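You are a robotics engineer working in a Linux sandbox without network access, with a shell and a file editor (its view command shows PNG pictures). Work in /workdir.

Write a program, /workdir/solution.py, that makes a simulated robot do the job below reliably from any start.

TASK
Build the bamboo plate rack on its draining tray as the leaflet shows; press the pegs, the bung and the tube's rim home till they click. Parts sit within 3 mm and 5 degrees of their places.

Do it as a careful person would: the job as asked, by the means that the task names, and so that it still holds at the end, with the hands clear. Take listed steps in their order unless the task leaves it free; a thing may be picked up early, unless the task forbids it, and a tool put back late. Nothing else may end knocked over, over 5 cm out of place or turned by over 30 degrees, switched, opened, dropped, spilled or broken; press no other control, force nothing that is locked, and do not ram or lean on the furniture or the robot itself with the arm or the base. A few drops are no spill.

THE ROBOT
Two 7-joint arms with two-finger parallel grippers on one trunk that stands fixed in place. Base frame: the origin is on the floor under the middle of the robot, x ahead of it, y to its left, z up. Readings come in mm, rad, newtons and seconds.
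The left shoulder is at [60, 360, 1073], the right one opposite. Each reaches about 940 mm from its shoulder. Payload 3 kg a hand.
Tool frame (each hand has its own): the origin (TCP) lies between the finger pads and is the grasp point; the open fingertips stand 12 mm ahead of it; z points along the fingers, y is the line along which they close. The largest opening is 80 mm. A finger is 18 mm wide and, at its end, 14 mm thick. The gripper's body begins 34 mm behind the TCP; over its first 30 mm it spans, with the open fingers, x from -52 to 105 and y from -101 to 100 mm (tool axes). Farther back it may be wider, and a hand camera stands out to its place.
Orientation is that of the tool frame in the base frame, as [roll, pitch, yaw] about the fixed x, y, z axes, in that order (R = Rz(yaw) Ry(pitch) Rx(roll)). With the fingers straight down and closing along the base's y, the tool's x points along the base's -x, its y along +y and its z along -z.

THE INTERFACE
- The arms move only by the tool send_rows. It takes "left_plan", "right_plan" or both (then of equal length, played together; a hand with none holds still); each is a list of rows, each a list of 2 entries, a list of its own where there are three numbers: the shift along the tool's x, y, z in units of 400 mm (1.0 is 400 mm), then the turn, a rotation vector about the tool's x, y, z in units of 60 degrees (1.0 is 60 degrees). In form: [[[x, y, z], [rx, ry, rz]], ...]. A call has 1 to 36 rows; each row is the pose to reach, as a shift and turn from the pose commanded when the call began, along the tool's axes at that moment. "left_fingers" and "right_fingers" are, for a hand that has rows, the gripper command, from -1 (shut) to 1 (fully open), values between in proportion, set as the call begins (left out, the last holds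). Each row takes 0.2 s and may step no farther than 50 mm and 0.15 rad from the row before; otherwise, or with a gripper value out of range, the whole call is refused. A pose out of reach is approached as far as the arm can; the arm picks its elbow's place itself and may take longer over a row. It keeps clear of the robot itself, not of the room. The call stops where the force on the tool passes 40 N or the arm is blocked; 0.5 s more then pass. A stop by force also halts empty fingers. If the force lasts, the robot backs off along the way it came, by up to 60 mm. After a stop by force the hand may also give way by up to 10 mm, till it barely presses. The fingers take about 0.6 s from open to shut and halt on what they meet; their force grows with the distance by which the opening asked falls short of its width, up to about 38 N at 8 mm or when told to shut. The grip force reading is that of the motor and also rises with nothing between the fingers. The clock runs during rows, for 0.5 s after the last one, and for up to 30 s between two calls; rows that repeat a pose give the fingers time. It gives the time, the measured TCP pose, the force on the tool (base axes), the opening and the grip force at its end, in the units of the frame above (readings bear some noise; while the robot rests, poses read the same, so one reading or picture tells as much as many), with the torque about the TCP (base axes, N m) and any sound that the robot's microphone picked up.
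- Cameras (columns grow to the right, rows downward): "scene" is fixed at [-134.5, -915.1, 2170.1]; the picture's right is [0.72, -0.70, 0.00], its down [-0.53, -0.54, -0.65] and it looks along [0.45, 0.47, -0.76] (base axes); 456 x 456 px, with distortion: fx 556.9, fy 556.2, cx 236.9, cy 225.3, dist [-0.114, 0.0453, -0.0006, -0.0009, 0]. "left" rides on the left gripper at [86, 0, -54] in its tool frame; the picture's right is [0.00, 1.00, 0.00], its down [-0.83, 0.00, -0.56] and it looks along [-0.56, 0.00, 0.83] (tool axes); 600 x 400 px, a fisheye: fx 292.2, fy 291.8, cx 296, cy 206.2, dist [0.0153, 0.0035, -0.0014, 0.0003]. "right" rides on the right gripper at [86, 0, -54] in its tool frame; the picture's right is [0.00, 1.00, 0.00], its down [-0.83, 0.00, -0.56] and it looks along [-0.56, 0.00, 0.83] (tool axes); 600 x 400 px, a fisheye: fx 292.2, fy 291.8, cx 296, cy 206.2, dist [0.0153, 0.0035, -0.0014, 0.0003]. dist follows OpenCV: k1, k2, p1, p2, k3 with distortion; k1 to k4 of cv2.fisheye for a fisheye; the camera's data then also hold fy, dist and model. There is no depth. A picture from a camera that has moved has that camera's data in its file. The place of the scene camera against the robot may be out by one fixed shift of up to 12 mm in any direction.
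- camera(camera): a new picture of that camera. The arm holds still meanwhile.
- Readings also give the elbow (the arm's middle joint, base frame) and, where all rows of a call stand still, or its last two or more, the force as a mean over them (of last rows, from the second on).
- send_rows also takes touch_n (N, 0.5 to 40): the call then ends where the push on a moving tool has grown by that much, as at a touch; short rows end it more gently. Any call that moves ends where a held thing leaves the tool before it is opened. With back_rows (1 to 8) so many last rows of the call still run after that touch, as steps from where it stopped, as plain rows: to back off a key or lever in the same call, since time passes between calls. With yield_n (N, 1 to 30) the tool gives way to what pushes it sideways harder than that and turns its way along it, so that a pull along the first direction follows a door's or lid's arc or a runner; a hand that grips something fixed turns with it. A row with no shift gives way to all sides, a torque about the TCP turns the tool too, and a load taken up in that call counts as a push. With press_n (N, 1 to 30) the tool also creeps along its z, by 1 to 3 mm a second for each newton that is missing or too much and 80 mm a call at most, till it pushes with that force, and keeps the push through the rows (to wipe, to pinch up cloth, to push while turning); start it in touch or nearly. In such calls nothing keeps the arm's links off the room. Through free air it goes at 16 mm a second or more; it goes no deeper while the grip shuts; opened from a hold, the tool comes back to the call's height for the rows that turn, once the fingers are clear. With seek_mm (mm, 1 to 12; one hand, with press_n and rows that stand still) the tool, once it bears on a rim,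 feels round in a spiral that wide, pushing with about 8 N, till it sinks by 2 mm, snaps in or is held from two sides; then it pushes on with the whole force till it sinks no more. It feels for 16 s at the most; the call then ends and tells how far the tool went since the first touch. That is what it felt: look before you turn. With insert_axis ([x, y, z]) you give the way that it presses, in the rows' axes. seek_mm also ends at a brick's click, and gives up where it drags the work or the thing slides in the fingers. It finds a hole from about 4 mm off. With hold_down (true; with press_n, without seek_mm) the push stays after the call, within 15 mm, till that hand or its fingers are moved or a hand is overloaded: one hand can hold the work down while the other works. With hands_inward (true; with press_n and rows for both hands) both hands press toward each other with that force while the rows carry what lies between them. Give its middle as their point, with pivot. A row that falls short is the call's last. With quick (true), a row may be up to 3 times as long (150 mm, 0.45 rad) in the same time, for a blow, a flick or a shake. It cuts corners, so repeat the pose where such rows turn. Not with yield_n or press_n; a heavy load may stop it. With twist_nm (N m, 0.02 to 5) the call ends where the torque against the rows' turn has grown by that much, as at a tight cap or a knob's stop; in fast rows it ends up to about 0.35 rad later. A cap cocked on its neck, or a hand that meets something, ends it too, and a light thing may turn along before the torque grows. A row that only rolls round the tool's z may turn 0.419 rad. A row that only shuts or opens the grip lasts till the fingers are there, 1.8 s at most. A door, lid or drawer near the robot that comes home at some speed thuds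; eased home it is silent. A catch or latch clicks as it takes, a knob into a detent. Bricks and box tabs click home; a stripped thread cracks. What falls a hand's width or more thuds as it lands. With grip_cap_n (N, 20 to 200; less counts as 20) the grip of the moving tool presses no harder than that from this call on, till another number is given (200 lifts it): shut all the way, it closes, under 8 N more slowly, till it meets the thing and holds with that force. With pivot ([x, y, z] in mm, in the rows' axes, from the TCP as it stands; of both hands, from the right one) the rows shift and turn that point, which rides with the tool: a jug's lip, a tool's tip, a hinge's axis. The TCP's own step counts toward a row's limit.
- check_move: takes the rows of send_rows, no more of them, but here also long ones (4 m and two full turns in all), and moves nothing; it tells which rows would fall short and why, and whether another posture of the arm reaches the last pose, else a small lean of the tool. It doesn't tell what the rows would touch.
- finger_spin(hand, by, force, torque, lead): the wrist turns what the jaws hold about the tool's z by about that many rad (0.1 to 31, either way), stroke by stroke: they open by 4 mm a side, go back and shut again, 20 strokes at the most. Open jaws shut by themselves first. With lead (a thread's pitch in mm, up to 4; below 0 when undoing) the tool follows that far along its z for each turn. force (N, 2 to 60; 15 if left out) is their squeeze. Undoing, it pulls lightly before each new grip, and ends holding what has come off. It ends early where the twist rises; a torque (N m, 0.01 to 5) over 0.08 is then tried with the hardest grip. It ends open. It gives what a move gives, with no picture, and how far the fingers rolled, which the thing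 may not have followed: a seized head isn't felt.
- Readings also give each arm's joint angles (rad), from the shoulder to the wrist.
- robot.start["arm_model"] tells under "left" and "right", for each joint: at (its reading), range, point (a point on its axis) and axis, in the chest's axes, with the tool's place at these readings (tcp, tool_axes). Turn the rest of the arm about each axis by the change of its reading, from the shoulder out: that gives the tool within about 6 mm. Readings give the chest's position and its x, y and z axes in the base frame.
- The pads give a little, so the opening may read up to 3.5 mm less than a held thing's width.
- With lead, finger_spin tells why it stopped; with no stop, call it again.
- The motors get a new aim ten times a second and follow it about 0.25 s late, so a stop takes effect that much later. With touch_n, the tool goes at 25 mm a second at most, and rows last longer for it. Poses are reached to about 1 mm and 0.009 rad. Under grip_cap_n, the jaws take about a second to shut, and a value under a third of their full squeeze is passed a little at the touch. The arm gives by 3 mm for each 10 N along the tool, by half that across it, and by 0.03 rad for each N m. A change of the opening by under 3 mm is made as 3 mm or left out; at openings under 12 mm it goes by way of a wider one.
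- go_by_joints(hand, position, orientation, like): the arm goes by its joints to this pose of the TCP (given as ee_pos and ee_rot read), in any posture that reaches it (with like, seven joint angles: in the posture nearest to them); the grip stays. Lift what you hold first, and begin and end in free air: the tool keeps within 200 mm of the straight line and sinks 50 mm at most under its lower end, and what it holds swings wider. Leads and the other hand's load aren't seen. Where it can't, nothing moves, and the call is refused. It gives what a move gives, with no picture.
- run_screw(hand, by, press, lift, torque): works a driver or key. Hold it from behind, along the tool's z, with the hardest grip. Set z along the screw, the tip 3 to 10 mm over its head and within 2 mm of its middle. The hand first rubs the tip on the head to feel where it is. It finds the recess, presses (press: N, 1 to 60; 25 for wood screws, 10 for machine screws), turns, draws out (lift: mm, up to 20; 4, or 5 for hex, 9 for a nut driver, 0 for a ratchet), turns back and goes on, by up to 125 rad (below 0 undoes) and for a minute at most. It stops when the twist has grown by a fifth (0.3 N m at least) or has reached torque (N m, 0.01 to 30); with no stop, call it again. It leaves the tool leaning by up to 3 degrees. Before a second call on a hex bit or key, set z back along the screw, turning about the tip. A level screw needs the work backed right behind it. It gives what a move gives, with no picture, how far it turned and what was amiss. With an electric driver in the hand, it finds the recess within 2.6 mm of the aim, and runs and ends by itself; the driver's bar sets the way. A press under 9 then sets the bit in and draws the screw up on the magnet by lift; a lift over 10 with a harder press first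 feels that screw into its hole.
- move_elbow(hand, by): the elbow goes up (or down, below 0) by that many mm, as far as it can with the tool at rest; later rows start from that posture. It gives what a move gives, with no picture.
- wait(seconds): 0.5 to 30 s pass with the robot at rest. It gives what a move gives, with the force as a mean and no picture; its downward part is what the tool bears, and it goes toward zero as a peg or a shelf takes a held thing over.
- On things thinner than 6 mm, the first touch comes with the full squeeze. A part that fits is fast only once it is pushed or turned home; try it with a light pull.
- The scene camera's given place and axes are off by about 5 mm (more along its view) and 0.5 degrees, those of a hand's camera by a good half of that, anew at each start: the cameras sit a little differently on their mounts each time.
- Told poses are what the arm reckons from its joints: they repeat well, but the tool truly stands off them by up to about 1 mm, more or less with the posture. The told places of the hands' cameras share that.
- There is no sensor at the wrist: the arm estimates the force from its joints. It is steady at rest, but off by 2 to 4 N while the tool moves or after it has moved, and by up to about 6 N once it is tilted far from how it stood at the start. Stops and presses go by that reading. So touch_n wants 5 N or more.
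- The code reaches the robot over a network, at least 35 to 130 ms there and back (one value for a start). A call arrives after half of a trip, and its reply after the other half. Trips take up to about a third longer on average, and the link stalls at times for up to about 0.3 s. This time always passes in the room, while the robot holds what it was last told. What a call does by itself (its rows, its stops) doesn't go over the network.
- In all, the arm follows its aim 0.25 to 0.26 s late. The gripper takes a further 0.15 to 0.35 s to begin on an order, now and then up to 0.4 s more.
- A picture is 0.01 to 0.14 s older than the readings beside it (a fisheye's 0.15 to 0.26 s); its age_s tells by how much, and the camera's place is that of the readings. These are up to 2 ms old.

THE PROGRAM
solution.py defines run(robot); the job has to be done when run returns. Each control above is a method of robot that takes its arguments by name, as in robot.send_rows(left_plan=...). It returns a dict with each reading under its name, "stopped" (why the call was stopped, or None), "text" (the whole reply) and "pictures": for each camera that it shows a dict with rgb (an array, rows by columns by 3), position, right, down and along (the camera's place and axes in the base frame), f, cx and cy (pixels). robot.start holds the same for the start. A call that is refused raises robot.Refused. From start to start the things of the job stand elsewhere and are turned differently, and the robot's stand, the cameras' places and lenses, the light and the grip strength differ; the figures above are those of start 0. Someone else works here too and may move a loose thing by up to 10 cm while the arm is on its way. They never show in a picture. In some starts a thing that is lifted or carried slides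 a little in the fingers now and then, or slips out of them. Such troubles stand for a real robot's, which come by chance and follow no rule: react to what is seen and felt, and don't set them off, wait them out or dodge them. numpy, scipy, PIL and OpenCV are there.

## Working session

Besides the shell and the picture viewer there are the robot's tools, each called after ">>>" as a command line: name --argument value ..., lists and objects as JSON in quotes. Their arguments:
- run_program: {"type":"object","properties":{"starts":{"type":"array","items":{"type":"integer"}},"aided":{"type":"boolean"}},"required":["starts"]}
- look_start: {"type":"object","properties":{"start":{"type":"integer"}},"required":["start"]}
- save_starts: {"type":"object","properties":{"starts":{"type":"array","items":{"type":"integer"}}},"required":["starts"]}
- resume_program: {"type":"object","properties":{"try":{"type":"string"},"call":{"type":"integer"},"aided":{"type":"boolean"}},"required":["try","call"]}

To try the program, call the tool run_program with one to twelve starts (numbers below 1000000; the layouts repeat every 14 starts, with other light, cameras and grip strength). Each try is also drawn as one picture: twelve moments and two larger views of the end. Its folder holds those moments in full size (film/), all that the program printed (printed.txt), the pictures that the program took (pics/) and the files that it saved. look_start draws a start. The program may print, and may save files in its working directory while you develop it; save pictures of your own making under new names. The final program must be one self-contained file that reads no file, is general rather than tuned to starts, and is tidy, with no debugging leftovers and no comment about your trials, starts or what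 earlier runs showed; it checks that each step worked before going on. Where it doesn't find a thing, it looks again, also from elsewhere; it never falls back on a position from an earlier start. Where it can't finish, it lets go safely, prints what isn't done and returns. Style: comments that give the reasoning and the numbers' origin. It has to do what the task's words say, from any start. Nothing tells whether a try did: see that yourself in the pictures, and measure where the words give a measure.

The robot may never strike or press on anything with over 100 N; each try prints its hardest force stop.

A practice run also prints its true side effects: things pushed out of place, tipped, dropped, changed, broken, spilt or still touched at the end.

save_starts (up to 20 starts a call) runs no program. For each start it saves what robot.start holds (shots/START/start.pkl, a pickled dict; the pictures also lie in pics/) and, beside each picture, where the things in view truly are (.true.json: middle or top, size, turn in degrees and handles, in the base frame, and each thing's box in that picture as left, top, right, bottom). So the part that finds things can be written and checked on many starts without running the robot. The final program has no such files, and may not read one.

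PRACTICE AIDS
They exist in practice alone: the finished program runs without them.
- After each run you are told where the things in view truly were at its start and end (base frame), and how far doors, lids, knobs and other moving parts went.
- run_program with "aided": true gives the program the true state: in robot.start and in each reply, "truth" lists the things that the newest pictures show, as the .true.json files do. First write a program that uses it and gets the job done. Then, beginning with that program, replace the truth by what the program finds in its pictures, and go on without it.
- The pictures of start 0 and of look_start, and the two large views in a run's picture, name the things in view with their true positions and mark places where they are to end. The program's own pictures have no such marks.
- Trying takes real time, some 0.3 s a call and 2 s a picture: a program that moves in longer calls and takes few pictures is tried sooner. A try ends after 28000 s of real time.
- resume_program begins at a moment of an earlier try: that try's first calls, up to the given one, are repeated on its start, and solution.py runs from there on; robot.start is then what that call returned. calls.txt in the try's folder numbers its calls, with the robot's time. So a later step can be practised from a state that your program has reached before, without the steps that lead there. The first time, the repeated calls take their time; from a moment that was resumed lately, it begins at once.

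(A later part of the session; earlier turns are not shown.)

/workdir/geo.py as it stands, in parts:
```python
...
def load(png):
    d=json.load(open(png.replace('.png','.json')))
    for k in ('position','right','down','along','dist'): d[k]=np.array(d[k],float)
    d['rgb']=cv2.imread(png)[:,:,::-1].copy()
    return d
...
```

View /workdir/tmp/a.png

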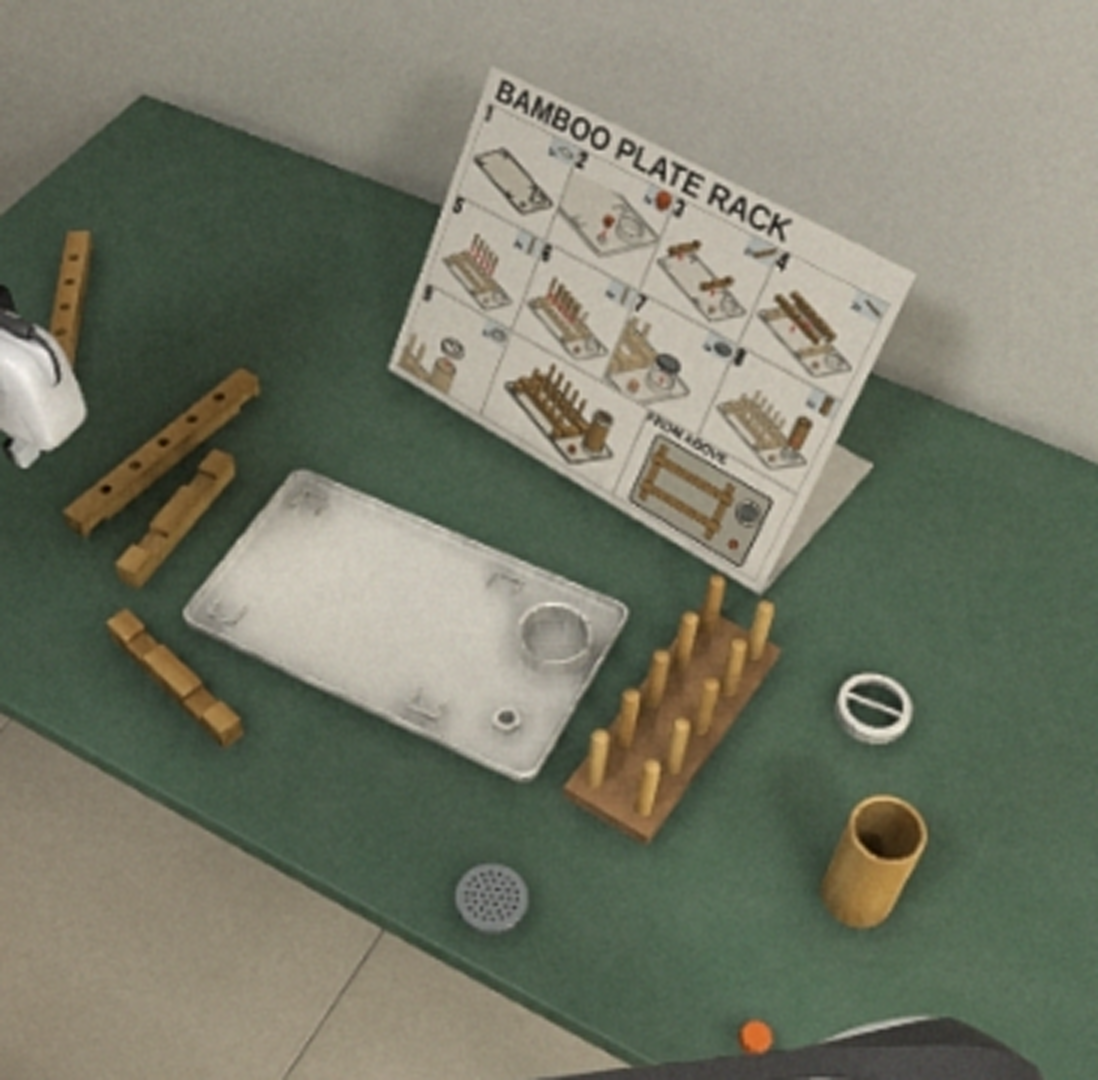

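```bash
cd /workdir; cat > base.py <<'E'
import numpy as np
from scipy.spatial.transform import Rotation as Rot
def down(yaw_deg, pitch_deg=0):
    # yaw 0: camera on the robot's side, looking ahead; pitch>0 swings the fingers ahead
    return (Rot.from_euler('z',yaw_deg,degrees=True)*Rot.from_euler('y',-pitch_deg,degrees=True)*Rot.from_euler('xyz',[np.pi,0,np.pi])).as_matrix()
class Arm:
    def __init__(s,robot,side,st):
        s.r=robot; s.side=side; s.st=st
        if 'last' not in st: st['last']=robot.start
    @property
    def pos(s): return np.array(s.st['last'][s.side+'_ee_pos'],float)
    @property
    def R(s): return Rot.from_euler('xyz',s.st['last'][s.side+'_ee_rot']).as_matrix()
    def rows(s,p,R,step=45,rstep=0.14,hold=0):
        p0,R0=s.pos,s.R
        d=R0.T@(np.array(p,float)-p0); rv=Rot.from_matrix(R0.T@R).as_rotvec()
        n=max(1,int(np.ceil(max(np.linalg.norm(d)/step,np.linalg.norm(rv)/rstep))))
        rows=[[list(d*i/n/400),list(rv*i/n/(np.pi/3))] for i in range(1,n+1)]
        return rows+[rows[-1]]*hold
    def move(s,p,R=None,step=45,fingers=None,hold=1,show=False,**kw):
        R=s.R if R is None else R
        rows=s.rows(p,R,step,hold=hold)
        a={s.side+'_plan':rows[:36]}
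        if fingers is not None: a[s.side+'_fingers']=fingers
        r=s.r.send_rows(**a,**kw); s.st['last']=r
        print(s.side,'->',np.round(p,1),'at',s.pos,'F',r[s.side+'_ft_force'],'gap',r[s.side+'_finger_gap'],r['stopped'], 'err',np.round(Rot.from_matrix(R@s.R.T).as_rotvec(),3))
        if show: print(r['text'])
        if len(rows)>36 and not r['stopped']: return s.move(p,R,step,None,hold,show,**kw)
        return r
    def look(s):
        r=s.r.camera(camera=s.side); return r['pictures'][s.side]
E
cat base.py > solution.py; cat >> solution.py <<'E'
def run(robot):
    st={}; L=Arm(robot,'left',st); R=Arm(robot,'right',st)
    r=L.move([600,350,1070],down(0),show=True)
    print(r.keys(), r['pictures'].keys())
    print(robot.check_move(right_plan=R.rows([900,-150,1000],down(0)))['text'])
    R.move([700,-300,1070],down(0))
    R.move([900,-150,1020],down(0,10)); R.look()
    for y in (-290,-150,-20):
        R.move([960+(y+150)*0.11,y,975],down(-6,10)); R.look()
    for y in (-20,-150,-290):
        R.move([900+(y+150)*0.11,y,900],down(-6,10)); R.look()
    R.move([750,-200,950],down(0)); R.look()
    R.move([750,-100,900],down(0,-20)); R.look()
    R.move([750,-220,830],down(0,0)); R.look()
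    R.move([750,-220,900],down(0,0))
    R.move([750,-340,900],down(0,0)); R.look()
    R.move([780,-500,900],down(0,0)); R.look()
    R.move([540,-290,900],down(0,0))
    R.move([540,-290,790],down(0,0)); R.look()
    R.move([540,-290,900],down(0,0))
    L.move([700,150,900],down(0,0)); L.look()
    L.move([750,130,820],down(-60,0)); L.look()
    L.move([750,150,1000],down(0,0))
E
```

```text
(no output)
```

>>> run_program --starts '[1]' --aided true

```text
start 1: the program ran to its end; ended at 38 s after 37 calls; force stops 0; side effects: none; picture: runs/003_start1/film.png
truly, at the start (base frame, mm): draining tray middle [749.0, -100.0, 751.0], turned -88.0 degrees; rack foot middle [597.0, 28.0, 752.0], turned -105.0 degrees; rack rail middle [793.0, 184.0, 751.0], turned -8.0 degrees; rack foot middle [735.0, 126.0, 752.0], turned 2.0 degrees; rack rail middle [888.0, 377.0, 751.0], turned -147.0 degrees; drain sieve middle [562.0, -290.0, 744.0], turned -8.0 degrees; chopstick tube middle [705.0, -525.0, 792.0], turned -17.0 degrees; rack peg middle [684.0, -311.0, 784.0], turned -95.0 degrees; rack peg middle [728.0, -315.0, 784.0], turned -95.0 degrees; rack peg middle [772.0, -318.0, 784.0], turned -95.0 degrees; rack peg middle [816.0, -322.0, 784.0], turned -95.0 degrees; rack peg middle [860.0, -326.0, 784.0], turned -95.0 degrees; rack peg middle [681.0, -355.0, 784.0], turned -95.0 degrees; rack peg middle [725.0, -359.0, 784.0], turned -95.0 degrees; rack peg middle [769.0, -362.0, 784.0], turned -95.0 degrees; rack peg middle [812.0, -366.0, 784.0], turned -95.0 degrees
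truly, at the end (base frame, mm): draining tray middle [749.0, -100.0, 751.0], turned -88.0 degrees; rack foot middle [597.0, 28.0, 752.0], turned -105.0 degrees; rack rail middle [793.0, 184.0, 751.0], turned -8.0 degrees; rack foot middle [646.0, 154.0, 752.0], turned 2.0 degrees; rack rail middle [888.0, 377.0, 751.0], turned -147.0 degrees; drain sieve middle [562.0, -290.0, 744.0], turned -8.0 degrees; chopstick tube middle [705.0, -525.0, 792.0], turned -17.0 degrees; rack peg middle [684.0, -311.0, 784.0], turned -95.0 degrees; rack peg middle [728.0, -315.0, 784.0], turned -95.0 degrees; rack peg middle [772.0, -318.0, 784.0], turned -95.0 degrees; rack peg middle [816.0, -322.0, 784.0], turned -95.0 degrees; rack peg middle [860.0, -326.0, 784.0], turned -95.0 degrees; rack peg middle [681.0, -355.0, 784.0], turned -95.0 degrees; rack peg middle [725.0, -359.0, 784.0], turned -95.0 degrees; rack peg middle [769.0, -362.0, 784.0], turned -95.0 degrees; rack peg middle [812.0, -366.0, 784.0], turned -95.0 degrees
joints allow a turn about the tool's z of", 'chest position', 'chest axes', 'truth', 'pictures']) dict_keys([])
right hand would fall short: row 17, 18 (row 17: the arm is stretched; short by 40.0 mm and 0.0 rad; no clear posture reaches the last pose from here)
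right -> [ 700 -300 1070] at [ 699.9 -301.4 1069.8] F [0.2, -1.3, -0.2] gap 79.9 None err [-0.002 -0.    -0.001]
right -> [ 900 -150 1020] at [ 858.7 -181.7 1030.8] F [-0.3, -0.7, 2.7] gap 79.9 None err [ 0.001 -0.035  0.006]
right -> [ 944.6 -290.   975. ] at [ 860.5 -184.2 1028. ] F [0.1, 1.0, 1.0] gap 79.9 None err [-0.    -0.032 -0.1  ]
right -> [ 960. -150.  975.] at [ 860.5 -184.  1027.2] F [1.7, 0.6, 0.6] gap 79.9 None err [-0.    -0.034 -0.1  ]
right -> [974.3 -20.  975. ] at [ 860.4 -181.6 1026.3] F [1.9, 0.7, 0.9] gap 79.9 None err [-0.    -0.032 -0.1  ]
right -> [914.3 -20.  900. ] at [ 861.  -178.4 1023.2] F [0.2, 0.2, 1.2] gap 79.9 None err [ 0.    -0.028 -0.099]
right -> [ 900. -150.  900.] at [ 863.4 -175.5 1011.4] F [0.7, -0.3, 2.0] gap 79.9 None err [ 0.    -0.025 -0.085]
right -> [ 884.6 -290.   900. ] at [ 884.4 -290.1  899.2] F [0.3, 0.7, 0.0] gap 79.9 None err [ 0.     0.    -0.002]
right -> [ 750 -200  950] at [ 750.2 -200.1  950.5] F [1.3, -0.5, 0.0] gap 79.9 None err [-0.004  0.002 -0.004]
right -> [ 750 -100  900] at [ 750.5 -103.7  901.9] F [0.6, 0.2, -0.2] gap 79.9 None err [-0.001  0.012  0.004]
right -> [ 750 -220  830] at [ 749.6 -220.9  830.6] F [0.9, 0.6, 0.4] gap 79.9 None err [-0.001 -0.002 -0.004]
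right -> [ 750 -220  900] at [ 750.5 -219.8  900.1] F [1.1, 0.5, 1.2] gap 79.9 None err [0.002 0.002 0.006]
right -> [ 750 -340  900] at [ 750.  -340.1  900.1] F [0.5, -0.8, 0.1] gap 79.9 None err [0.002 0.002 0.002]
right -> [ 780 -500  900] at [ 780.5 -499.6  899.7] F [-0.6, -0.5, -0.6] gap 79.9 None err [ 0.002  0.    -0.002]
right -> [ 540 -290  900] at [ 539.2 -290.4  900.6] F [0.3, 1.0, 1.6] gap 79.9 None err [ 0.002  0.002 -0.002]
right -> [ 540 -290  790] at [ 539.7 -289.9  790.2] F [1.7, -0.6, 0.9] gap 79.9 None err [-0.002 -0.002  0.001]
right -> [ 540 -290  900] at [ 540.4 -290.   900.2] F [2.1, 2.1, -0.6] gap 79.9 None err [-0.002  0.     0.001]
left -> [700 150 900] at [700.1 149.9 899.9] F [0.2, 0.5, 0.3] gap 79.9 None err [ 0.    -0.     0.001]
left -> [750 130 820] at [750.4 130.3 820.1] F [0.2, 1.4, -1.1] gap 79.9 None err [-0.003  0.     0.001]
left -> [ 750  150 1000] at [ 750.2  149.9 1000. ] F [0.4, 1.9, 0.3] gap 79.9 None err [ 0.001  0.003 -0.006]
```

```bash
cd /workdir; head -c 3500 runs/003_start1/printed.txt; ls runs/003_start1 runs/003_start1/pics; head -8 runs/003_start1/calls.txt
```

```text
left -> [ 600  350 1070] at [ 599.9  350.1 1069.9] F [-1.2, 0.0, -0.3] gap 79.9 None err [ 0.    -0.     0.001]
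time: 2.1
left_ee_pos: [599.9, 350.1, 1069.9]
left_ee_rot: [3.142, 0.0, 3.141]
left_ft_force: [-1.2, 0.0, -0.3]
left_ft_torque: [-0.09, -0.18, -0.08]
left_finger_gap: 79.9
left_grasp_force: 0.2
left_joint angles: [0.14, -0.021, -0.12, 2.096, -0.003, 1.066, 0.021]
left_elbow: [136.1, 359.0, 1390.9]
right_ee_pos: [309.9, -697.7, 1067.1]
right_ee_rot: [-3.141, 0.0, -3.141]
right_ft_force: [0.9, 0.3, 2.2]
right_ft_torque: [0.05, 0.02, 0.03]
right_finger_gap: 79.9
right_grasp_force: 0.0
right_joint angles: [-0.929, -0.38, -0.003, 2.482, -0.002, 1.04, -0.932]
right_elbow: [35.3, -326.9, 1397.2]
left joints allow a turn about the tool's z of: [3.665, -1.92]
chest position: [-0.1, -0.0, 1072.9]
chest axes: [[1.0, 0.0001, 0.0], [-0.0001, 1.0, 0.0], [0.0, 0.0, 1.0]]
dict_keys(['stopped', 'text', 'time', 'left_ee_pos', 'left_ee_rot', 'left_ft_force', 'left_ft_torque', 'left_finger_gap', 'left_grasp_force', 'left_joint angles', 'left_elbow', 'right_ee_pos', 'right_ee_rot', 'right_ft_force', 'right_ft_torque', 'right_finger_gap', 'right_grasp_force', 'right_joint angles', 'right_elbow', "left joints allow a turn about the tool's z of", 'chest position', 'chest axes', 'truth', 'pictures']) dict_keys([])
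right hand would fall short: row 17, 18 (row 17: the arm is stretched; short by 40.0 mm and 0.0 rad; no clear posture reaches the last pose from here)
right -> [ 700 -300 1070] at [ 699.9 -301.4 1069.8] F [0.2, -1.3, -0.2] gap 79.9 None err [-0.002 -0.    -0.001]
right -> [ 900 -150 1020] at [ 858.7 -181.7 1030.8] F [-0.3, -0.7, 2.7] gap 79.9 None err [ 0.001 -0.035  0.006]
right -> [ 944.6 -290.   975. ] at [ 860.5 -184.2 1028. ] F [0.1, 1.0, 1.0] gap 79.9 None err [-0.    -0.032 -0.1  ]
right -> [ 960. -150.  975.] at [ 860.5 -184.  1027.2] F [1.7, 0.6, 0.6] gap 79.9 None err [-0.    -0.034 -0.1  ]
right -> [974.3 -20.  975. ] at [ 860.4 -181.6 1026.3] F [1.9, 0.7, 0.9] gap 79.9 None err [-0.    -0.032 -0.1  ]
right -> [914.3 -20.  900. ] at [ 861.  -178.4 1023.2] F [0.2, 0.2, 1.2] gap 79.9 None err [ 0.    -0.028 -0.099]
right -> [ 900. -150.  900.] at [ 863.4 -175.5 1011.4] F [0.7, -0.3, 2.0] gap 79.9 None err [ 0.    -0.025 -0.085]
right -> [ 884.6 -290.   900. ] at [ 884.4 -290.1  899.2] F [0.3, 0.7, 0.0] gap 79.9 None err [ 0.     0.    -0.002]
right -> [ 750 -200  950] at [ 750.2 -200.1  950.5] F [1.3, -0.5, 0.0] gap 79.9 None err [-0.004  0.002 -0.004]
right -> [ 750 -100  900] at [ 750.5 -103.7  901.9] F [0.6, 0.2, -0.2] gap 79.9 None err [-0.001  0.012  0.004]
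right -> [ 750 -220  830] at [ 749.6 -220.9  830.6] F [0.9, 0.6, 0.4] gap 79.9 None err [-0.001 -0.002 -0.004]
right -> [ 750 -220  900] at [ 750.5 -219.8  900.1] F [1.1, 0.5, 1.2] gap 79.9 None err [0.002 0.002 0.006]
right -> [ 750 -340  900] at [ 750.  -340.1  900.1] F [0.5, -0.8, 0.1] gap 79.9 None err [0.002 0.002 0.002]
right -> [ 780 -500  900] at [ 780.5 -499.6  899.7] F [-0.6, -0.5, -0.6] gap 79.9 None err [ 0.002  0.    -0.002]
right -> [ 540 -290  900] at [ 539.2 -290.4  900.6] F [0.3, 1.0, 1.6] gap 79.9 None err [ 0.002  0.002 -0.002]
right -> [ 540 -290  790] at [ 539.7 -289.9  790.2] F [1.7, -0.6, 0.9] gap 79.9 None err [-0.002 -0.002  0.001]
right -> [ 540 -290  900] at [ 540.4 -290.   900.2] F [2.1, 2.1, -0.6] gap 79.9 None err [-0.002  0.     0.001]
left -> [700 150 900] at [700.1 149.9 899.9] F [0.2, 0.5, 0.3] gap 79.9 None err [ 0.    -0.     0.001]
left -runs/003_start1:
calls.txt
film
film.png
pics
printed.txt
solution.py

runs/003_start1/pics:
000_left.json
000_left.png
000_right.json
000_right.png
000_scene.json
000_scene.png
006_right.json
006_right.png
008_right.json
008_right.png
010_right.json
010_right.png
013_right.json
013_right.png
015_right.json
015_right.png
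017_right.json
017_right.png
019_right.json
019_right.png
022_right.json
022_right.png
024_right.json
024_right.png
026_right.json
026_right.png
030_right.json
030_right.png
032_right.json
032_right.png
036_right.json
036_right.png
039_left.json
039_left.png
042_left.json
042_left.png
1 2.1 s send_rows
2 2.2 s check_move
3 6.3 s send_rows
4 8.3 s send_rows
5 8.4 s camera
6 10.1 s send_rows
7 10.2 s camera
8 11.2 s send_rows
```

View /workdir/runs/003_start1/film.png

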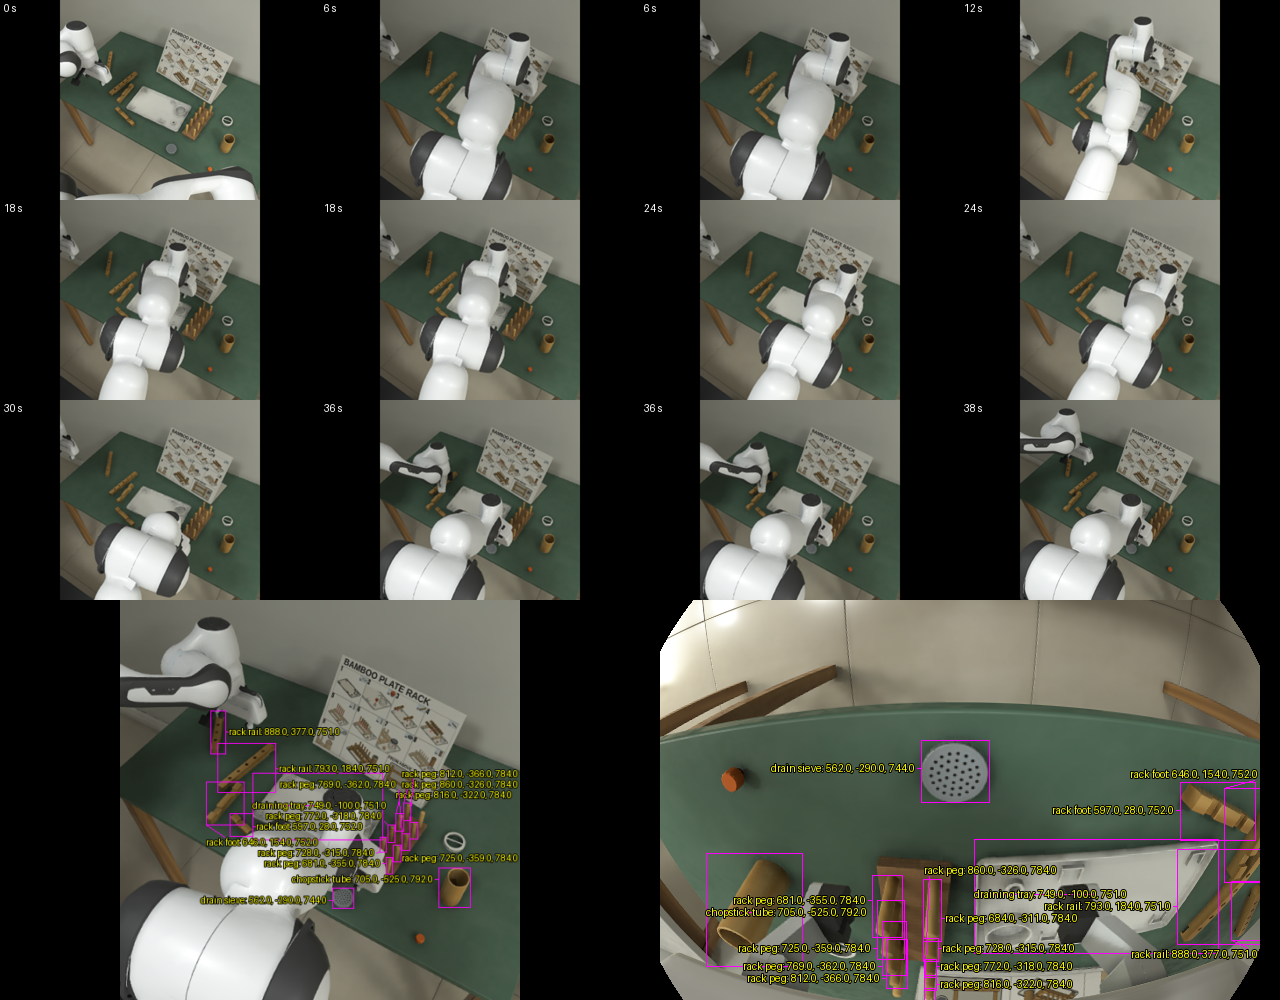

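```bash
cd /workdir; python3 -c "
import cv2,numpy as np
P='runs/003_start1/pics/'
ims=[cv2.imread(P+n+'_right.png')[::-1,::-1] for n in ['017','019']]
cv2.imwrite('tmp/a.png',cv2.resize(np.vstack(ims),None,fx=2,fy=2,interpolation=cv2.INTER_CUBIC))
"
```

```text
(no output)
```

View /workdir/tmp/a.png

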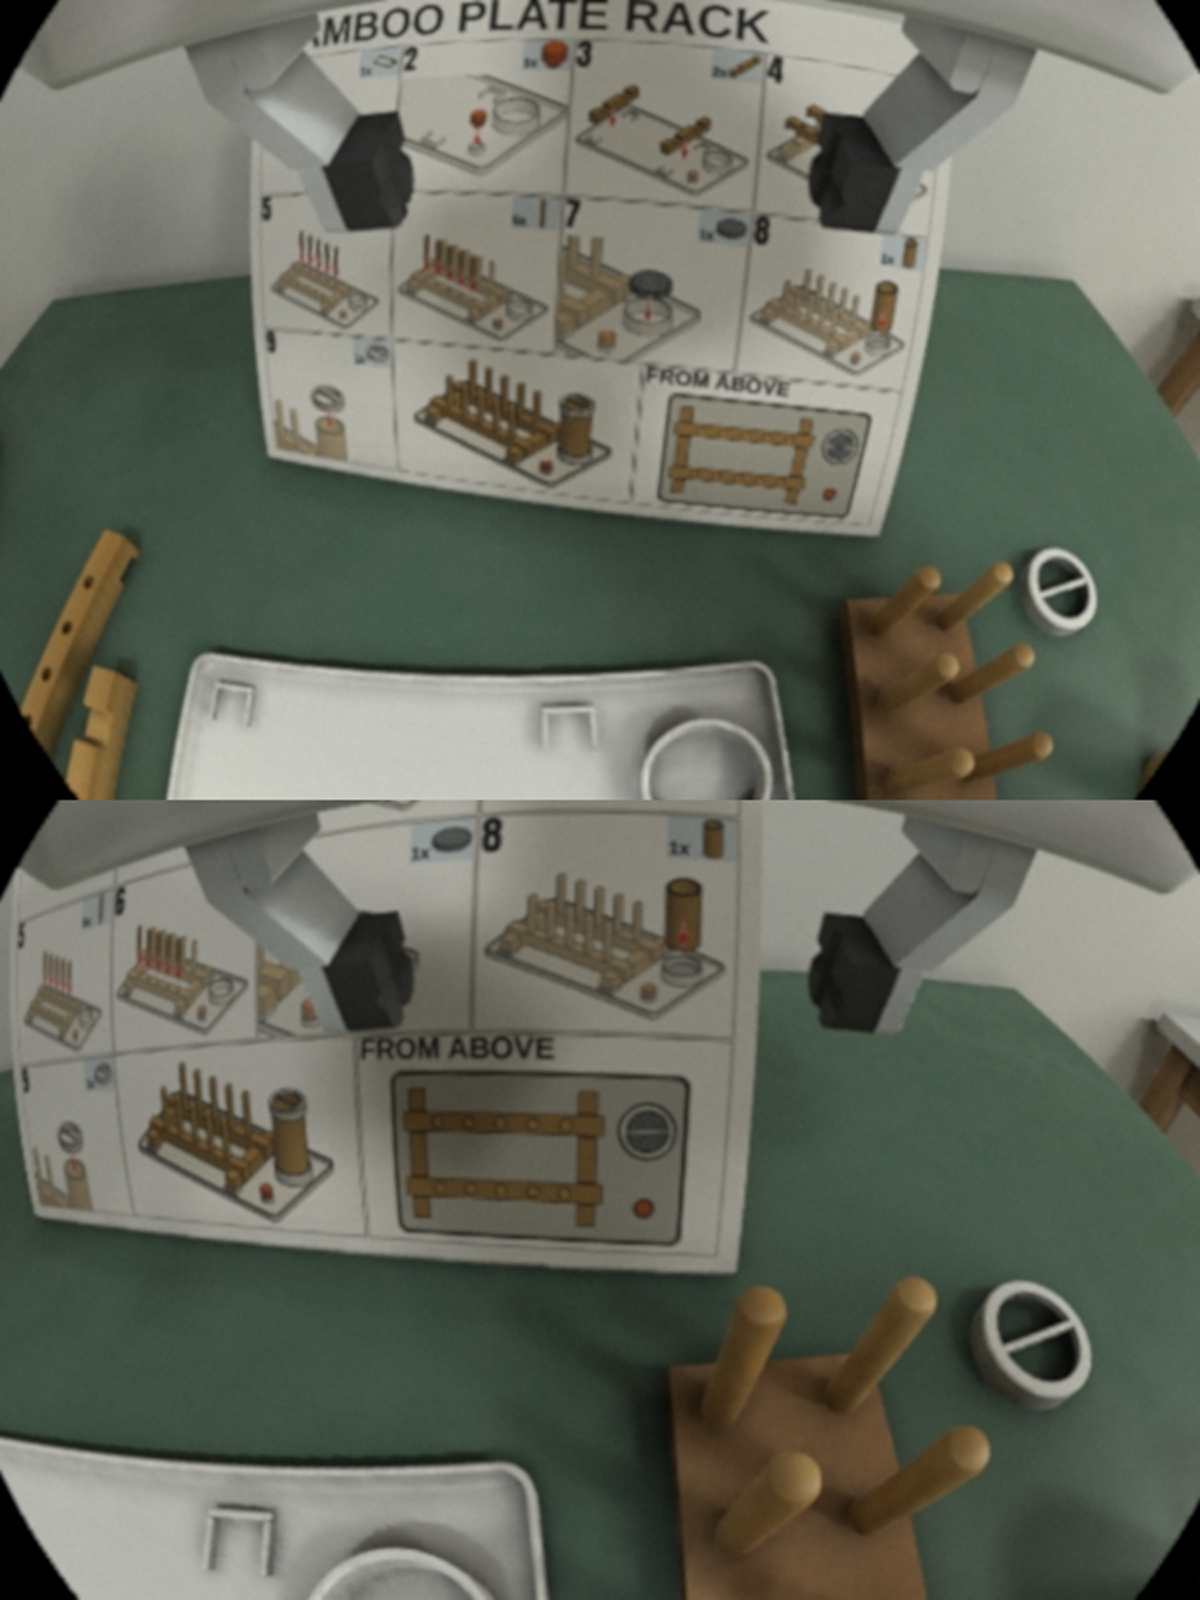

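```bash
cd /workdir; python3 -c "
import cv2,numpy as np
P='runs/003_start1/pics/'
ims=[cv2.imread(P+n+'.png')[::-1,::-1] for n in ['024_right','026_right','030_right','032_right','036_right','042_left']]
cv2.imwrite('tmp/a.png',cv2.resize(np.vstack([np.hstack(ims[i:i+2]) for i in (0,2,4)]),None,fx=1.5,fy=1.5,interpolation=cv2.INTER_CUBIC))
"
```

```text
(no output)
```

View /workdir/tmp/a.png

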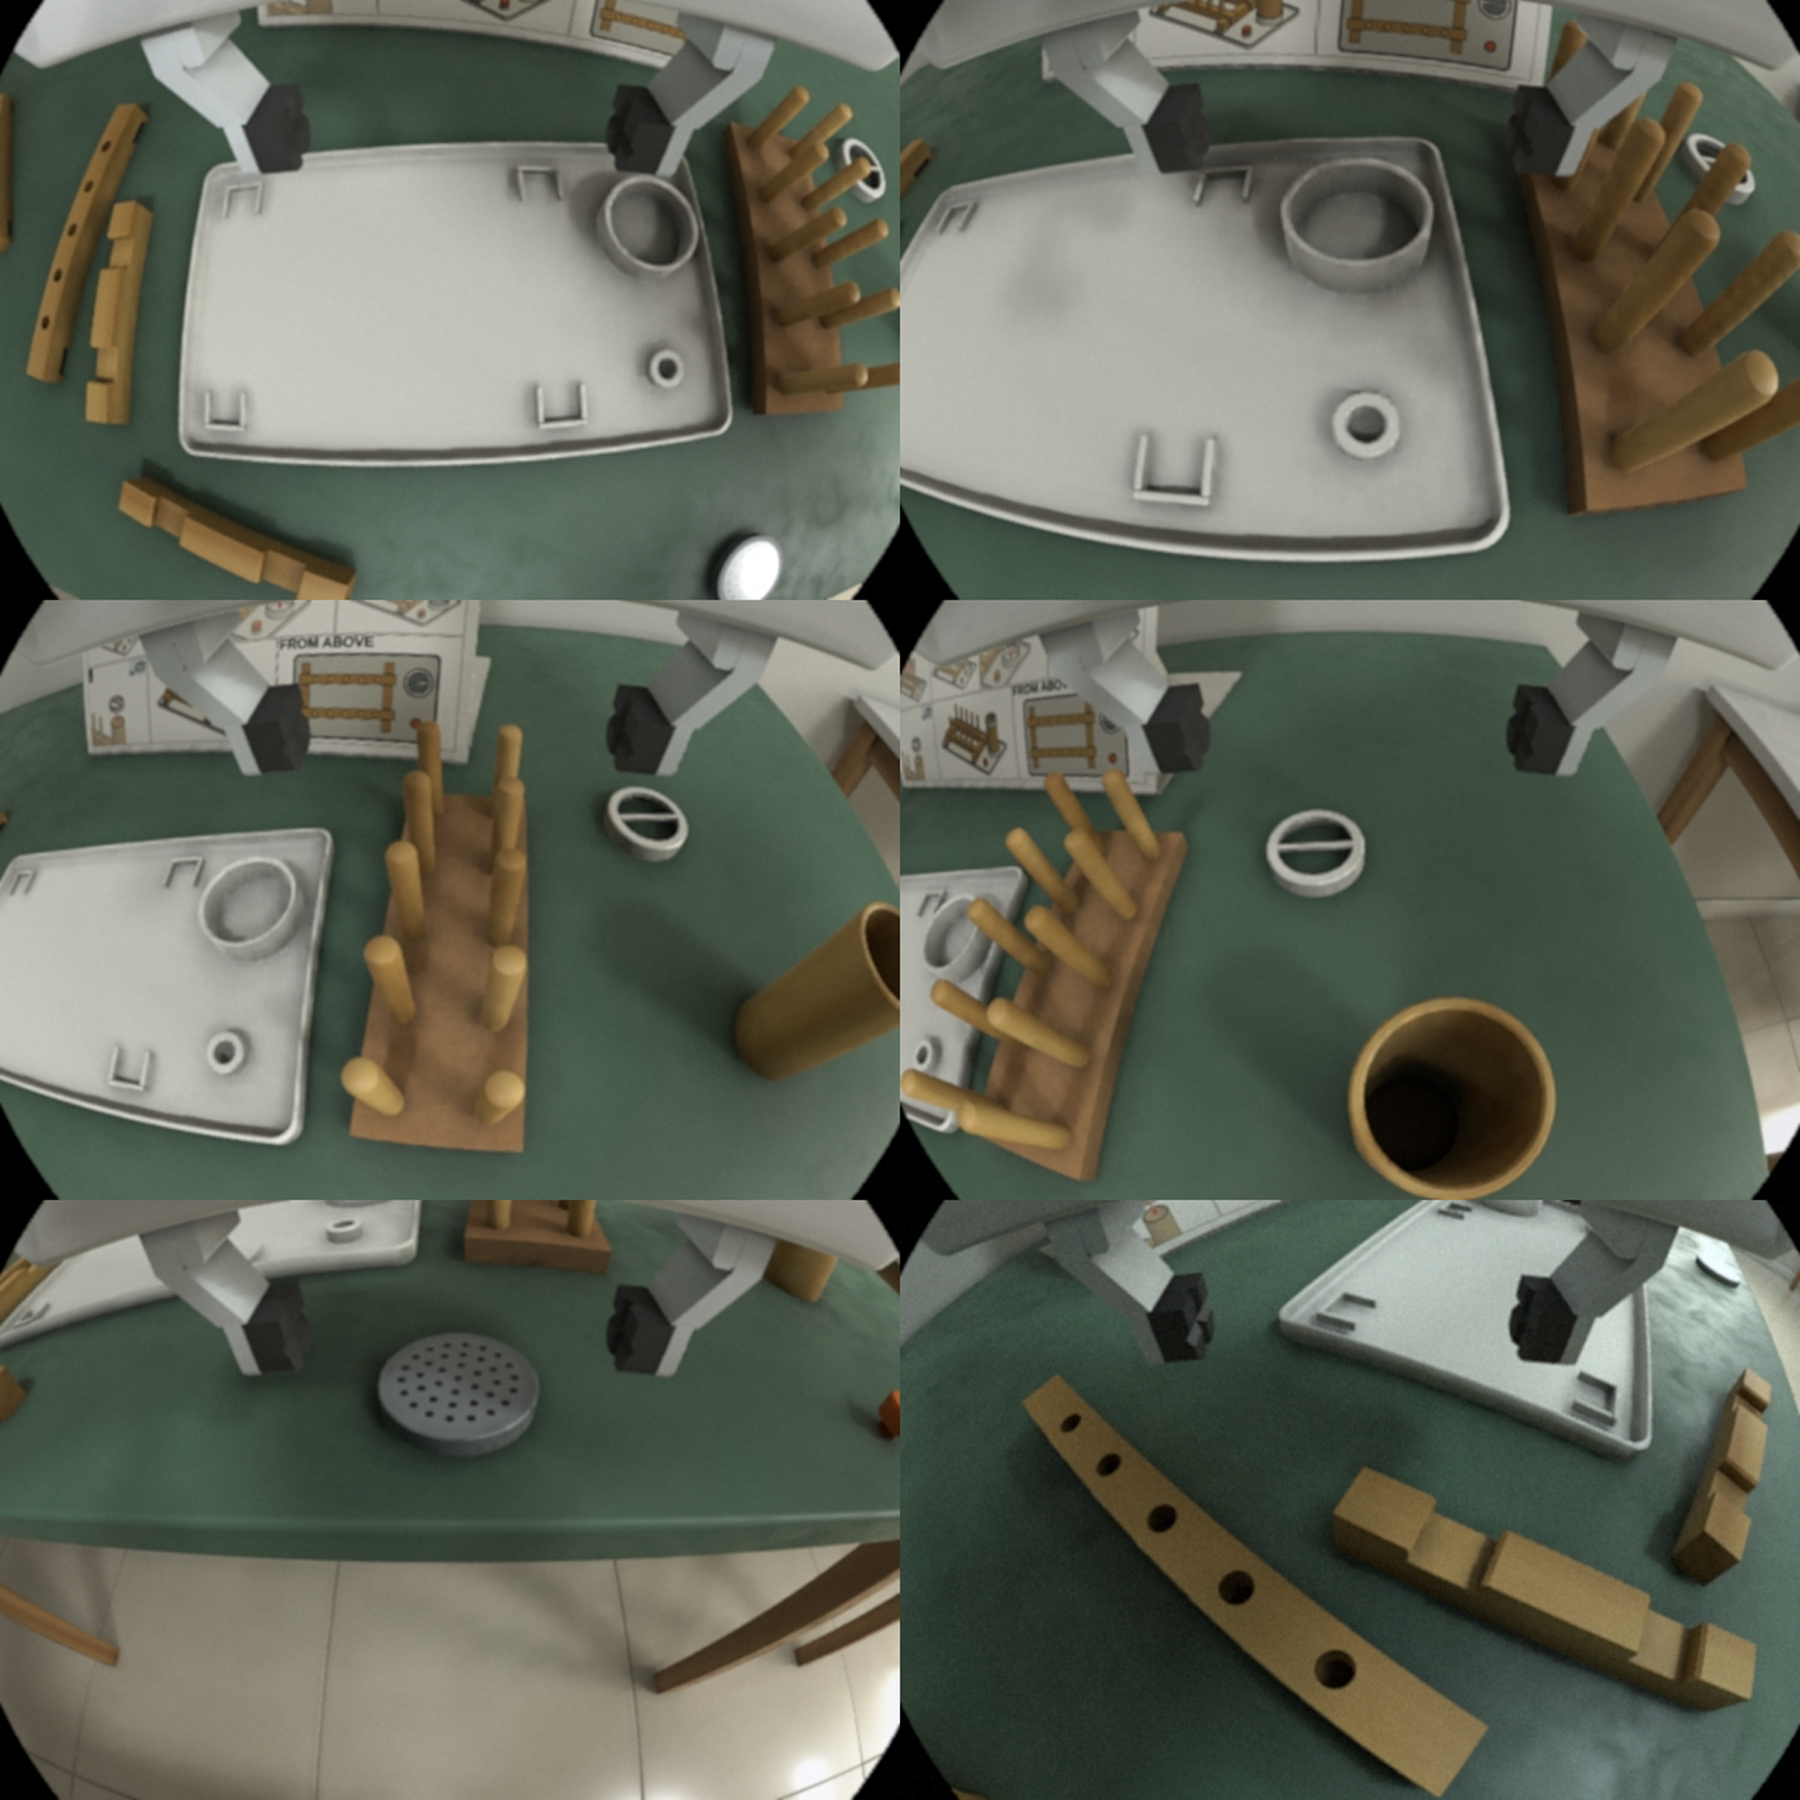

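```bash
cd /workdir; cat > base.py <<'E'
import numpy as np
from scipy.spatial.transform import Rotation as Rot
R0=np.diag([-1.,1,-1])
def ori(yaw, pitch=0, roll=0):
    # yaw 0: camera on the robot's side, looking ahead; pitch>0 swings the fingers away from the camera side
    return Rot.from_euler('ZYX',[yaw,-pitch,roll],degrees=True).as_matrix()@R0
class Arm:
    def __init__(s,robot,side,st):
        s.r=robot; s.side=side; s.st=st
        if 'last' not in st: st['last']=robot.start
        e=Rot.from_matrix(s.R@R0).as_euler('ZYX',degrees=True); e[1]*=-1
        if side=='left' and e[0]>100: e[0]-=360
        if side=='right' and e[0]<-100: e[0]+=360
        s.ang=e
    @property
    def pos(s): return np.array(s.st['last'][s.side+'_ee_pos'],float)
    @property
    def R(s): return Rot.from_euler('xyz',s.st['last'][s.side+'_ee_rot']).as_matrix()
    def rows(s,p,ang,step=45,rstep=7.5,hold=0):
        p0,Ra=s.pos,s.R; p=np.array(p,float); ang=np.array(ang,float)
        n=max(1,int(np.ceil(max(np.linalg.norm(p-p0)/step,np.linalg.norm(ang-s.ang)/rstep))))
        rows=[]; angs=[]
        for i in range(1,n+1):
            a=s.ang+(ang-s.ang)*i/n; angs.append(a)
            rows.append([list(Ra.T@(p-p0)*i/n/400),list(Rot.from_matrix(Ra.T@ori(*a)).as_rotvec()/(np.pi/3))])
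        return rows+[rows[-1]]*hold, angs+[ang]*hold
    def move(s,p=None,ang=None,step=45,fingers=None,hold=1,show=False,**kw):
        ang=s.ang if ang is None else (list(ang)+[0,0])[:3]
        p=s.pos if p is None else p
        rows,angs=s.rows(p,ang,step,hold=hold)
        n=36 if np.abs(np.array(ang)-s.ang).max()<150 else 18
        a={s.side+'_plan':rows[:n]}
        if fingers is not None: a[s.side+'_fingers']=fingers
        r=s.r.send_rows(**a,**kw); s.st['last']=r; s.ang=np.array(angs[:n][-1],float)
        if len(rows)>n and not r['stopped']: return s.move(p,ang,step,None,hold,show,**kw)
        print(s.side[0],'t',r['time'],'->',np.round(p,1),np.round(ang),'d',np.round(s.pos-p,1),'F',r[s.side+'_ft_force'],'gap',r[s.side+'_finger_gap'],r[s.side+'_grasp_force'],r['stopped'],'err',np.round(Rot.from_matrix(ori(*ang)@s.R.T).as_rotvec(),3),{k:v for k,v in r.items() if not(k.startswith(('left','right','chest')) or k in('stopped','text','time','truth','pictures'))} or '')
        if show: print(r['text'])
        return r
    def look(s):
        r=s.r.camera(camera=s.side); return r['pictures'][s.side]
    def view(s,cam,ang):
        ang=(list(ang)+[0,0])[:3]
        s.move(np.array(cam)-ori(*ang)@[86,0,-54],ang,hold=2); return s.look()
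E
cat base.py > solution.py; cat >> solution.py <<'E'
def run(robot):
    st={}; L=Arm(robot,'left',st); R=Arm(robot,'right',st)
    # the hand seen by the other hand
    R.move([520,-200,1100],[0,0])
    L.move([520,140,1000],[-90,55]); L.look()
    R.move([520,-120,1060],[0,0]); L.look()
    R.move([520,-150,1060],[90,0]); L.look()
    R.move([520,-60,1060],[90,0],fingers=-0.5); L.look()
    R.move([520,-90,1060],[45,0],fingers=1); L.look()
    R.move([520,-300,1060],[0,0])
    # leaflet
    L.move([600,250,1050],[0,0])
    L.move([850,120,1000],[-20,35]); L.look()
    L.move([850,120,900],[-20,25]); L.look()
    L.move([600,300,1050],[0,0])
    R.move([880,-250,1020],[0,35]); R.look()
    R.move([860,-120,1000],[0,30]); R.look()
    # tray from all sides
    R.move([700,-200,950],[0,0])
    R.move([700,-170,900],[0,-34]); R.look()
    R.move([760,-130,860],[0,-20]); R.look()
    R.move([740,-130,880],[90,-20]); R.look()
    R.move([720,-160,880],[180,-34]); R.look()
    R.move([780,-200,850],[180,-34]); R.look()
    R.move([690,-200,850],[180,-34]); R.look()
    R.move([690,-60,880],[180,-34]); R.look()
    R.move([690,-60,980],[180,-34]); R.look()
    R.move([780,-460,920],[180,-34]); R.look()
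    R.move([845,-455,830],[180,-34]); R.look()
    R.move([780,-460,950],[180,-34])
    R.move([560,-470,950],[180,0])
    R.move([570,-450,790],[180,0]); R.look()
    R.move([570,-450,950],[180,0])
E
```

```text
(no output)
```

>>> run_program --starts '[1]' --aided true

```text
start 1: the program crashed; ended at 37 s after 30 calls; force stops 0; side effects: none; picture: runs/004_start1/film.png
truly, at the start (base frame, mm): draining tray middle [749.0, -100.0, 751.0], turned -88.0 degrees; rack foot middle [597.0, 28.0, 752.0], turned -105.0 degrees; rack rail middle [793.0, 184.0, 751.0], turned -8.0 degrees; rack foot middle [735.0, 126.0, 752.0], turned 2.0 degrees; rack rail middle [888.0, 377.0, 751.0], turned -147.0 degrees; drain sieve middle [562.0, -290.0, 744.0], turned -8.0 degrees; chopstick tube middle [705.0, -525.0, 792.0], turned -17.0 degrees; rack peg middle [684.0, -311.0, 784.0], turned -95.0 degrees; rack peg middle [728.0, -315.0, 784.0], turned -95.0 degrees; rack peg middle [772.0, -318.0, 784.0], turned -95.0 degrees; rack peg middle [816.0, -322.0, 784.0], turned -95.0 degrees; rack peg middle [860.0, -326.0, 784.0], turned -95.0 degrees; rack peg middle [681.0, -355.0, 784.0], turned -95.0 degrees; rack peg middle [725.0, -359.0, 784.0], turned -95.0 degrees; rack peg middle [769.0, -362.0, 784.0], turned -95.0 degrees; rack peg middle [812.0, -366.0, 784.0], turned -95.0 degrees
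truly, at the end (base frame, mm): draining tray middle [749.0, -100.0, 751.0], turned -88.0 degrees; rack foot middle [597.0, 28.0, 752.0], turned -105.0 degrees; rack rail middle [793.0, 184.0, 751.0], turned -8.0 degrees; rack foot middle [735.0, 126.0, 752.0], turned 2.0 degrees; rack rail middle [888.0, 377.0, 751.0], turned -147.0 degrees; drain sieve middle [562.0, -290.0, 744.0], turned -8.0 degrees; chopstick tube middle [705.0, -525.0, 792.0], turned -17.0 degrees; rack peg middle [684.0, -311.0, 784.0], turned -95.0 degrees; rack peg middle [728.0, -315.0, 784.0], turned -95.0 degrees; rack peg middle [772.0, -318.0, 784.0], turned -95.0 degrees; rack peg middle [816.0, -322.0, 784.0], turned -95.0 degrees; rack peg middle [860.0, -326.0, 784.0], turned -95.0 degrees; rack peg middle [681.0, -355.0, 784.0], turned -95.0 degrees; rack peg middle [725.0, -359.0, 784.0], turned -95.0 degrees; rack peg middle [769.0, -362.0, 784.0], turned -95.0 degrees; rack peg middle [812.0, -366.0, 784.0], turned -95.0 degrees
 -0.001] 
r t 11.8 -> [ 520 -150 1060] [90  0  0] d [-0.3  0.7  0.7] F [-0.7, 0.4, 0.1] gap 79.9 0.1 None err [-0.003 -0.001 -0.001] 
r t 13.0 -> [ 520  -60 1060] [90  0  0] d [ 0.3  0.1 -0.5] F [1.2, -1.0, 1.9] gap 19.7 0.1 None err [ 0.004 -0.002  0.005] 
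r t 15.0 -> [ 520  -90 1060] [45  0  0] d [-0.1 -0.7  0.5] F [1.0, -0.2, 1.2] gap 79.6 0.0 None err [-0.002  0.007 -0.003] 
r t 17.0 -> [ 520 -300 1060] [0 0 0] d [-0.6  0.  -0.5] F [1.3, 0.8, 0.8] gap 79.6 0.0 None err [-0.001 -0.002  0.   ] 
l t 20.8 -> [ 600  250 1050] [0 0 0] d [ 0.  -0.2 -0.2] F [-1.3, 1.3, 0.4] gap 79.9 0.1 None err [-0.007  0.002  0.002] 
l t 22.9 -> [ 850  120 1000] [-20  35   0] d [ 0.   0.6 -0.4] F [0.8, -0.6, -0.9] gap 79.9 0.1 None err [ 0.001 -0.006  0.001] 
l t 24.3 -> [850 120 900] [-20  25   0] d [ 0.4 -0.4  0.9] F [-0.2, 1.2, -1.0] gap 79.9 0.1 None err [0.002 0.004 0.001] 
l t 26.9 -> [ 600  300 1050] [0 0 0] d [-0.4 -0.4 -0.1] F [-0.5, 1.7, -0.8] gap 79.9 0.0 None err [ 0.006  0.002 -0.005] 
r t 29.6 -> [ 880 -250 1020] [ 0 35  0] d [-0.1 -1.9 -1.2] F [2.3, 0.0, 0.4] gap 79.6 0.0 None err [-0.005 -0.002  0.005] 
r t 31.0 -> [ 860 -120 1000] [ 0 30  0] d [-0.5  0.8 -0.4] F [1.0, 1.5, 0.9] gap 79.6 0.0 None err [ 0.005  0.003 -0.003] 
r t 32.8 -> [ 700 -200  950] [0 0 0] d [ 1.2 -1.   1.2] F [0.6, 0.3, 0.7] gap 79.6 0.2 None err [-0.002 -0.003  0.004] 
r t 34.6 -> [ 700 -170  900] [  0 -34   0] d [-1.   0.4 -1. ] F [1.0, -0.9, 1.5] gap 79.6 0.0 None err [-0.    -0.004 -0.001] 
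r t 36.3 -> [ 760 -130  860] [  0 -20   0] d [-1.7 -0.6  1.6] F [1.3, -0.1, 2.5] gap 79.6 0.1 None err [0.001 0.003 0.001] 
r t 37.2 -> [ 740 -130  880] [ 90 -20   0] d [ 18.   -0.5 -19.2] F [1.0, 1.0, 0.5] gap 79.6 0.1 None err [-0.000e+00  1.000e-03  1.572e+00] 
Traceback (most recent call last):
  File "solution.py", line 66, in run
    R.move([720,-160,880],[180,-34]); R.look()
    ~~~~~~^^^^^^^^^^^^^^^^^^^^^^^^^^
  File "solution.py", line 34, in move
    r=s.r.send_rows(**a,**kw); s.st['last']=r; s.ang=np.array(angs[:n][-1],float)
Refused: row 1 steps farther than a row can; nothing moved
```

>>> save_starts --starts '[14,15,29,1001]'

```text
shots/14: start.pkl, pics/000_scene.true.json, pics/000_right.true.json, pics/000_left.true.json
shots/15: start.pkl, pics/000_scene.true.json, pics/000_right.true.json, pics/000_left.true.json
shots/29: start.pkl, pics/000_scene.true.json, pics/000_right.true.json, pics/000_left.true.json
shots/1001: start.pkl, pics/000_scene.true.json, pics/000_right.true.json, pics/000_left.true.json
```

```bash
cd /workdir; ls runs/004_start1/pics/*.png | xargs -n1 basename | tr '\n' ' '; python3 - <<'E'
import json,glob,cv2,numpy as np
for s in (0,14,1,15,29,7,1001):
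    T={}
    for c in ['scene','left','right']:
        for t in json.load(open(f'/workdir/shots/{s}/pics/000_{c}.true.json'))['things']:
            T[(t['name'],tuple(t['centre']))]=t
    print(s,[(k[0][-4:],k[1][:2],T[k]['yaw']) for k in sorted(T) if k[0]!='rack peg'][:5])
F=sorted(glob.glob('runs/004_start1/pics/0*_left.png'))[1:]
ims=[cv2.imread(f)[::-1,::-1] for f in F[:5]]
cv2.imwrite('tmp/a.png',cv2.resize(np.vstack([np.hstack(ims[0:2]),np.hstack(ims[2:4])]),None,fx=1.5,fy=1.5,interpolation=cv2.INTER_CUBIC))
E
```

```text
000_left.png 000_right.png 000_scene.png 004_left.png 006_left.png 008_left.png 011_left.png 013_left.png 018_left.png 020_left.png 024_right.png 026_right.png 030_right.png 032_right.png 034_right.png 0 [('tube', (851.0, -526.0), 49.0), ('ieve', (923.0, -425.0), 175.0), ('tray', (781.0, -101.0), -109.0), ('foot', (652.0, 159.0), -179.0), ('foot', (771.0, 211.0), 169.0)]
14 [('tube', (851.0, -526.0), 49.0), ('ieve', (923.0, -425.0), 175.0), ('tray', (781.0, -101.0), -109.0), ('foot', (652.0, 159.0), -179.0), ('foot', (771.0, 211.0), 169.0)]
1 [('tube', (705.0, -525.0), -17.0), ('ieve', (562.0, -290.0), -8.0), ('tray', (749.0, -100.0), -88.0), ('foot', (597.0, 28.0), -105.0), ('foot', (735.0, 126.0), 2.0)]
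15 [('tube', (705.0, -525.0), -17.0), ('ieve', (562.0, -290.0), -8.0), ('tray', (749.0, -100.0), -88.0), ('foot', (597.0, 28.0), -105.0), ('foot', (735.0, 126.0), 2.0)]
29 [('tube', (705.0, -525.0), -17.0), ('ieve', (562.0, -290.0), -8.0), ('tray', (749.0, -100.0), -88.0), ('foot', (597.0, 28.0), -105.0), ('foot', (735.0, 126.0), 2.0)]
7 [('tube', (576.0, -459.0), -38.0), ('ieve', (631.0, -367.0), 140.0), ('tray', (788.0, -101.0), -80.0), ('foot', (669.0, 165.0), -177.0), ('foot', (735.0, 116.0), 1.0)]
1001 [('tube', (576.0, -459.0), -38.0), ('ieve', (631.0, -367.0), 140.0), ('tray', (788.0, -101.0), -80.0), ('foot', (669.0, 165.0), -177.0), ('foot', (735.0, 116.0), 1.0)]
```

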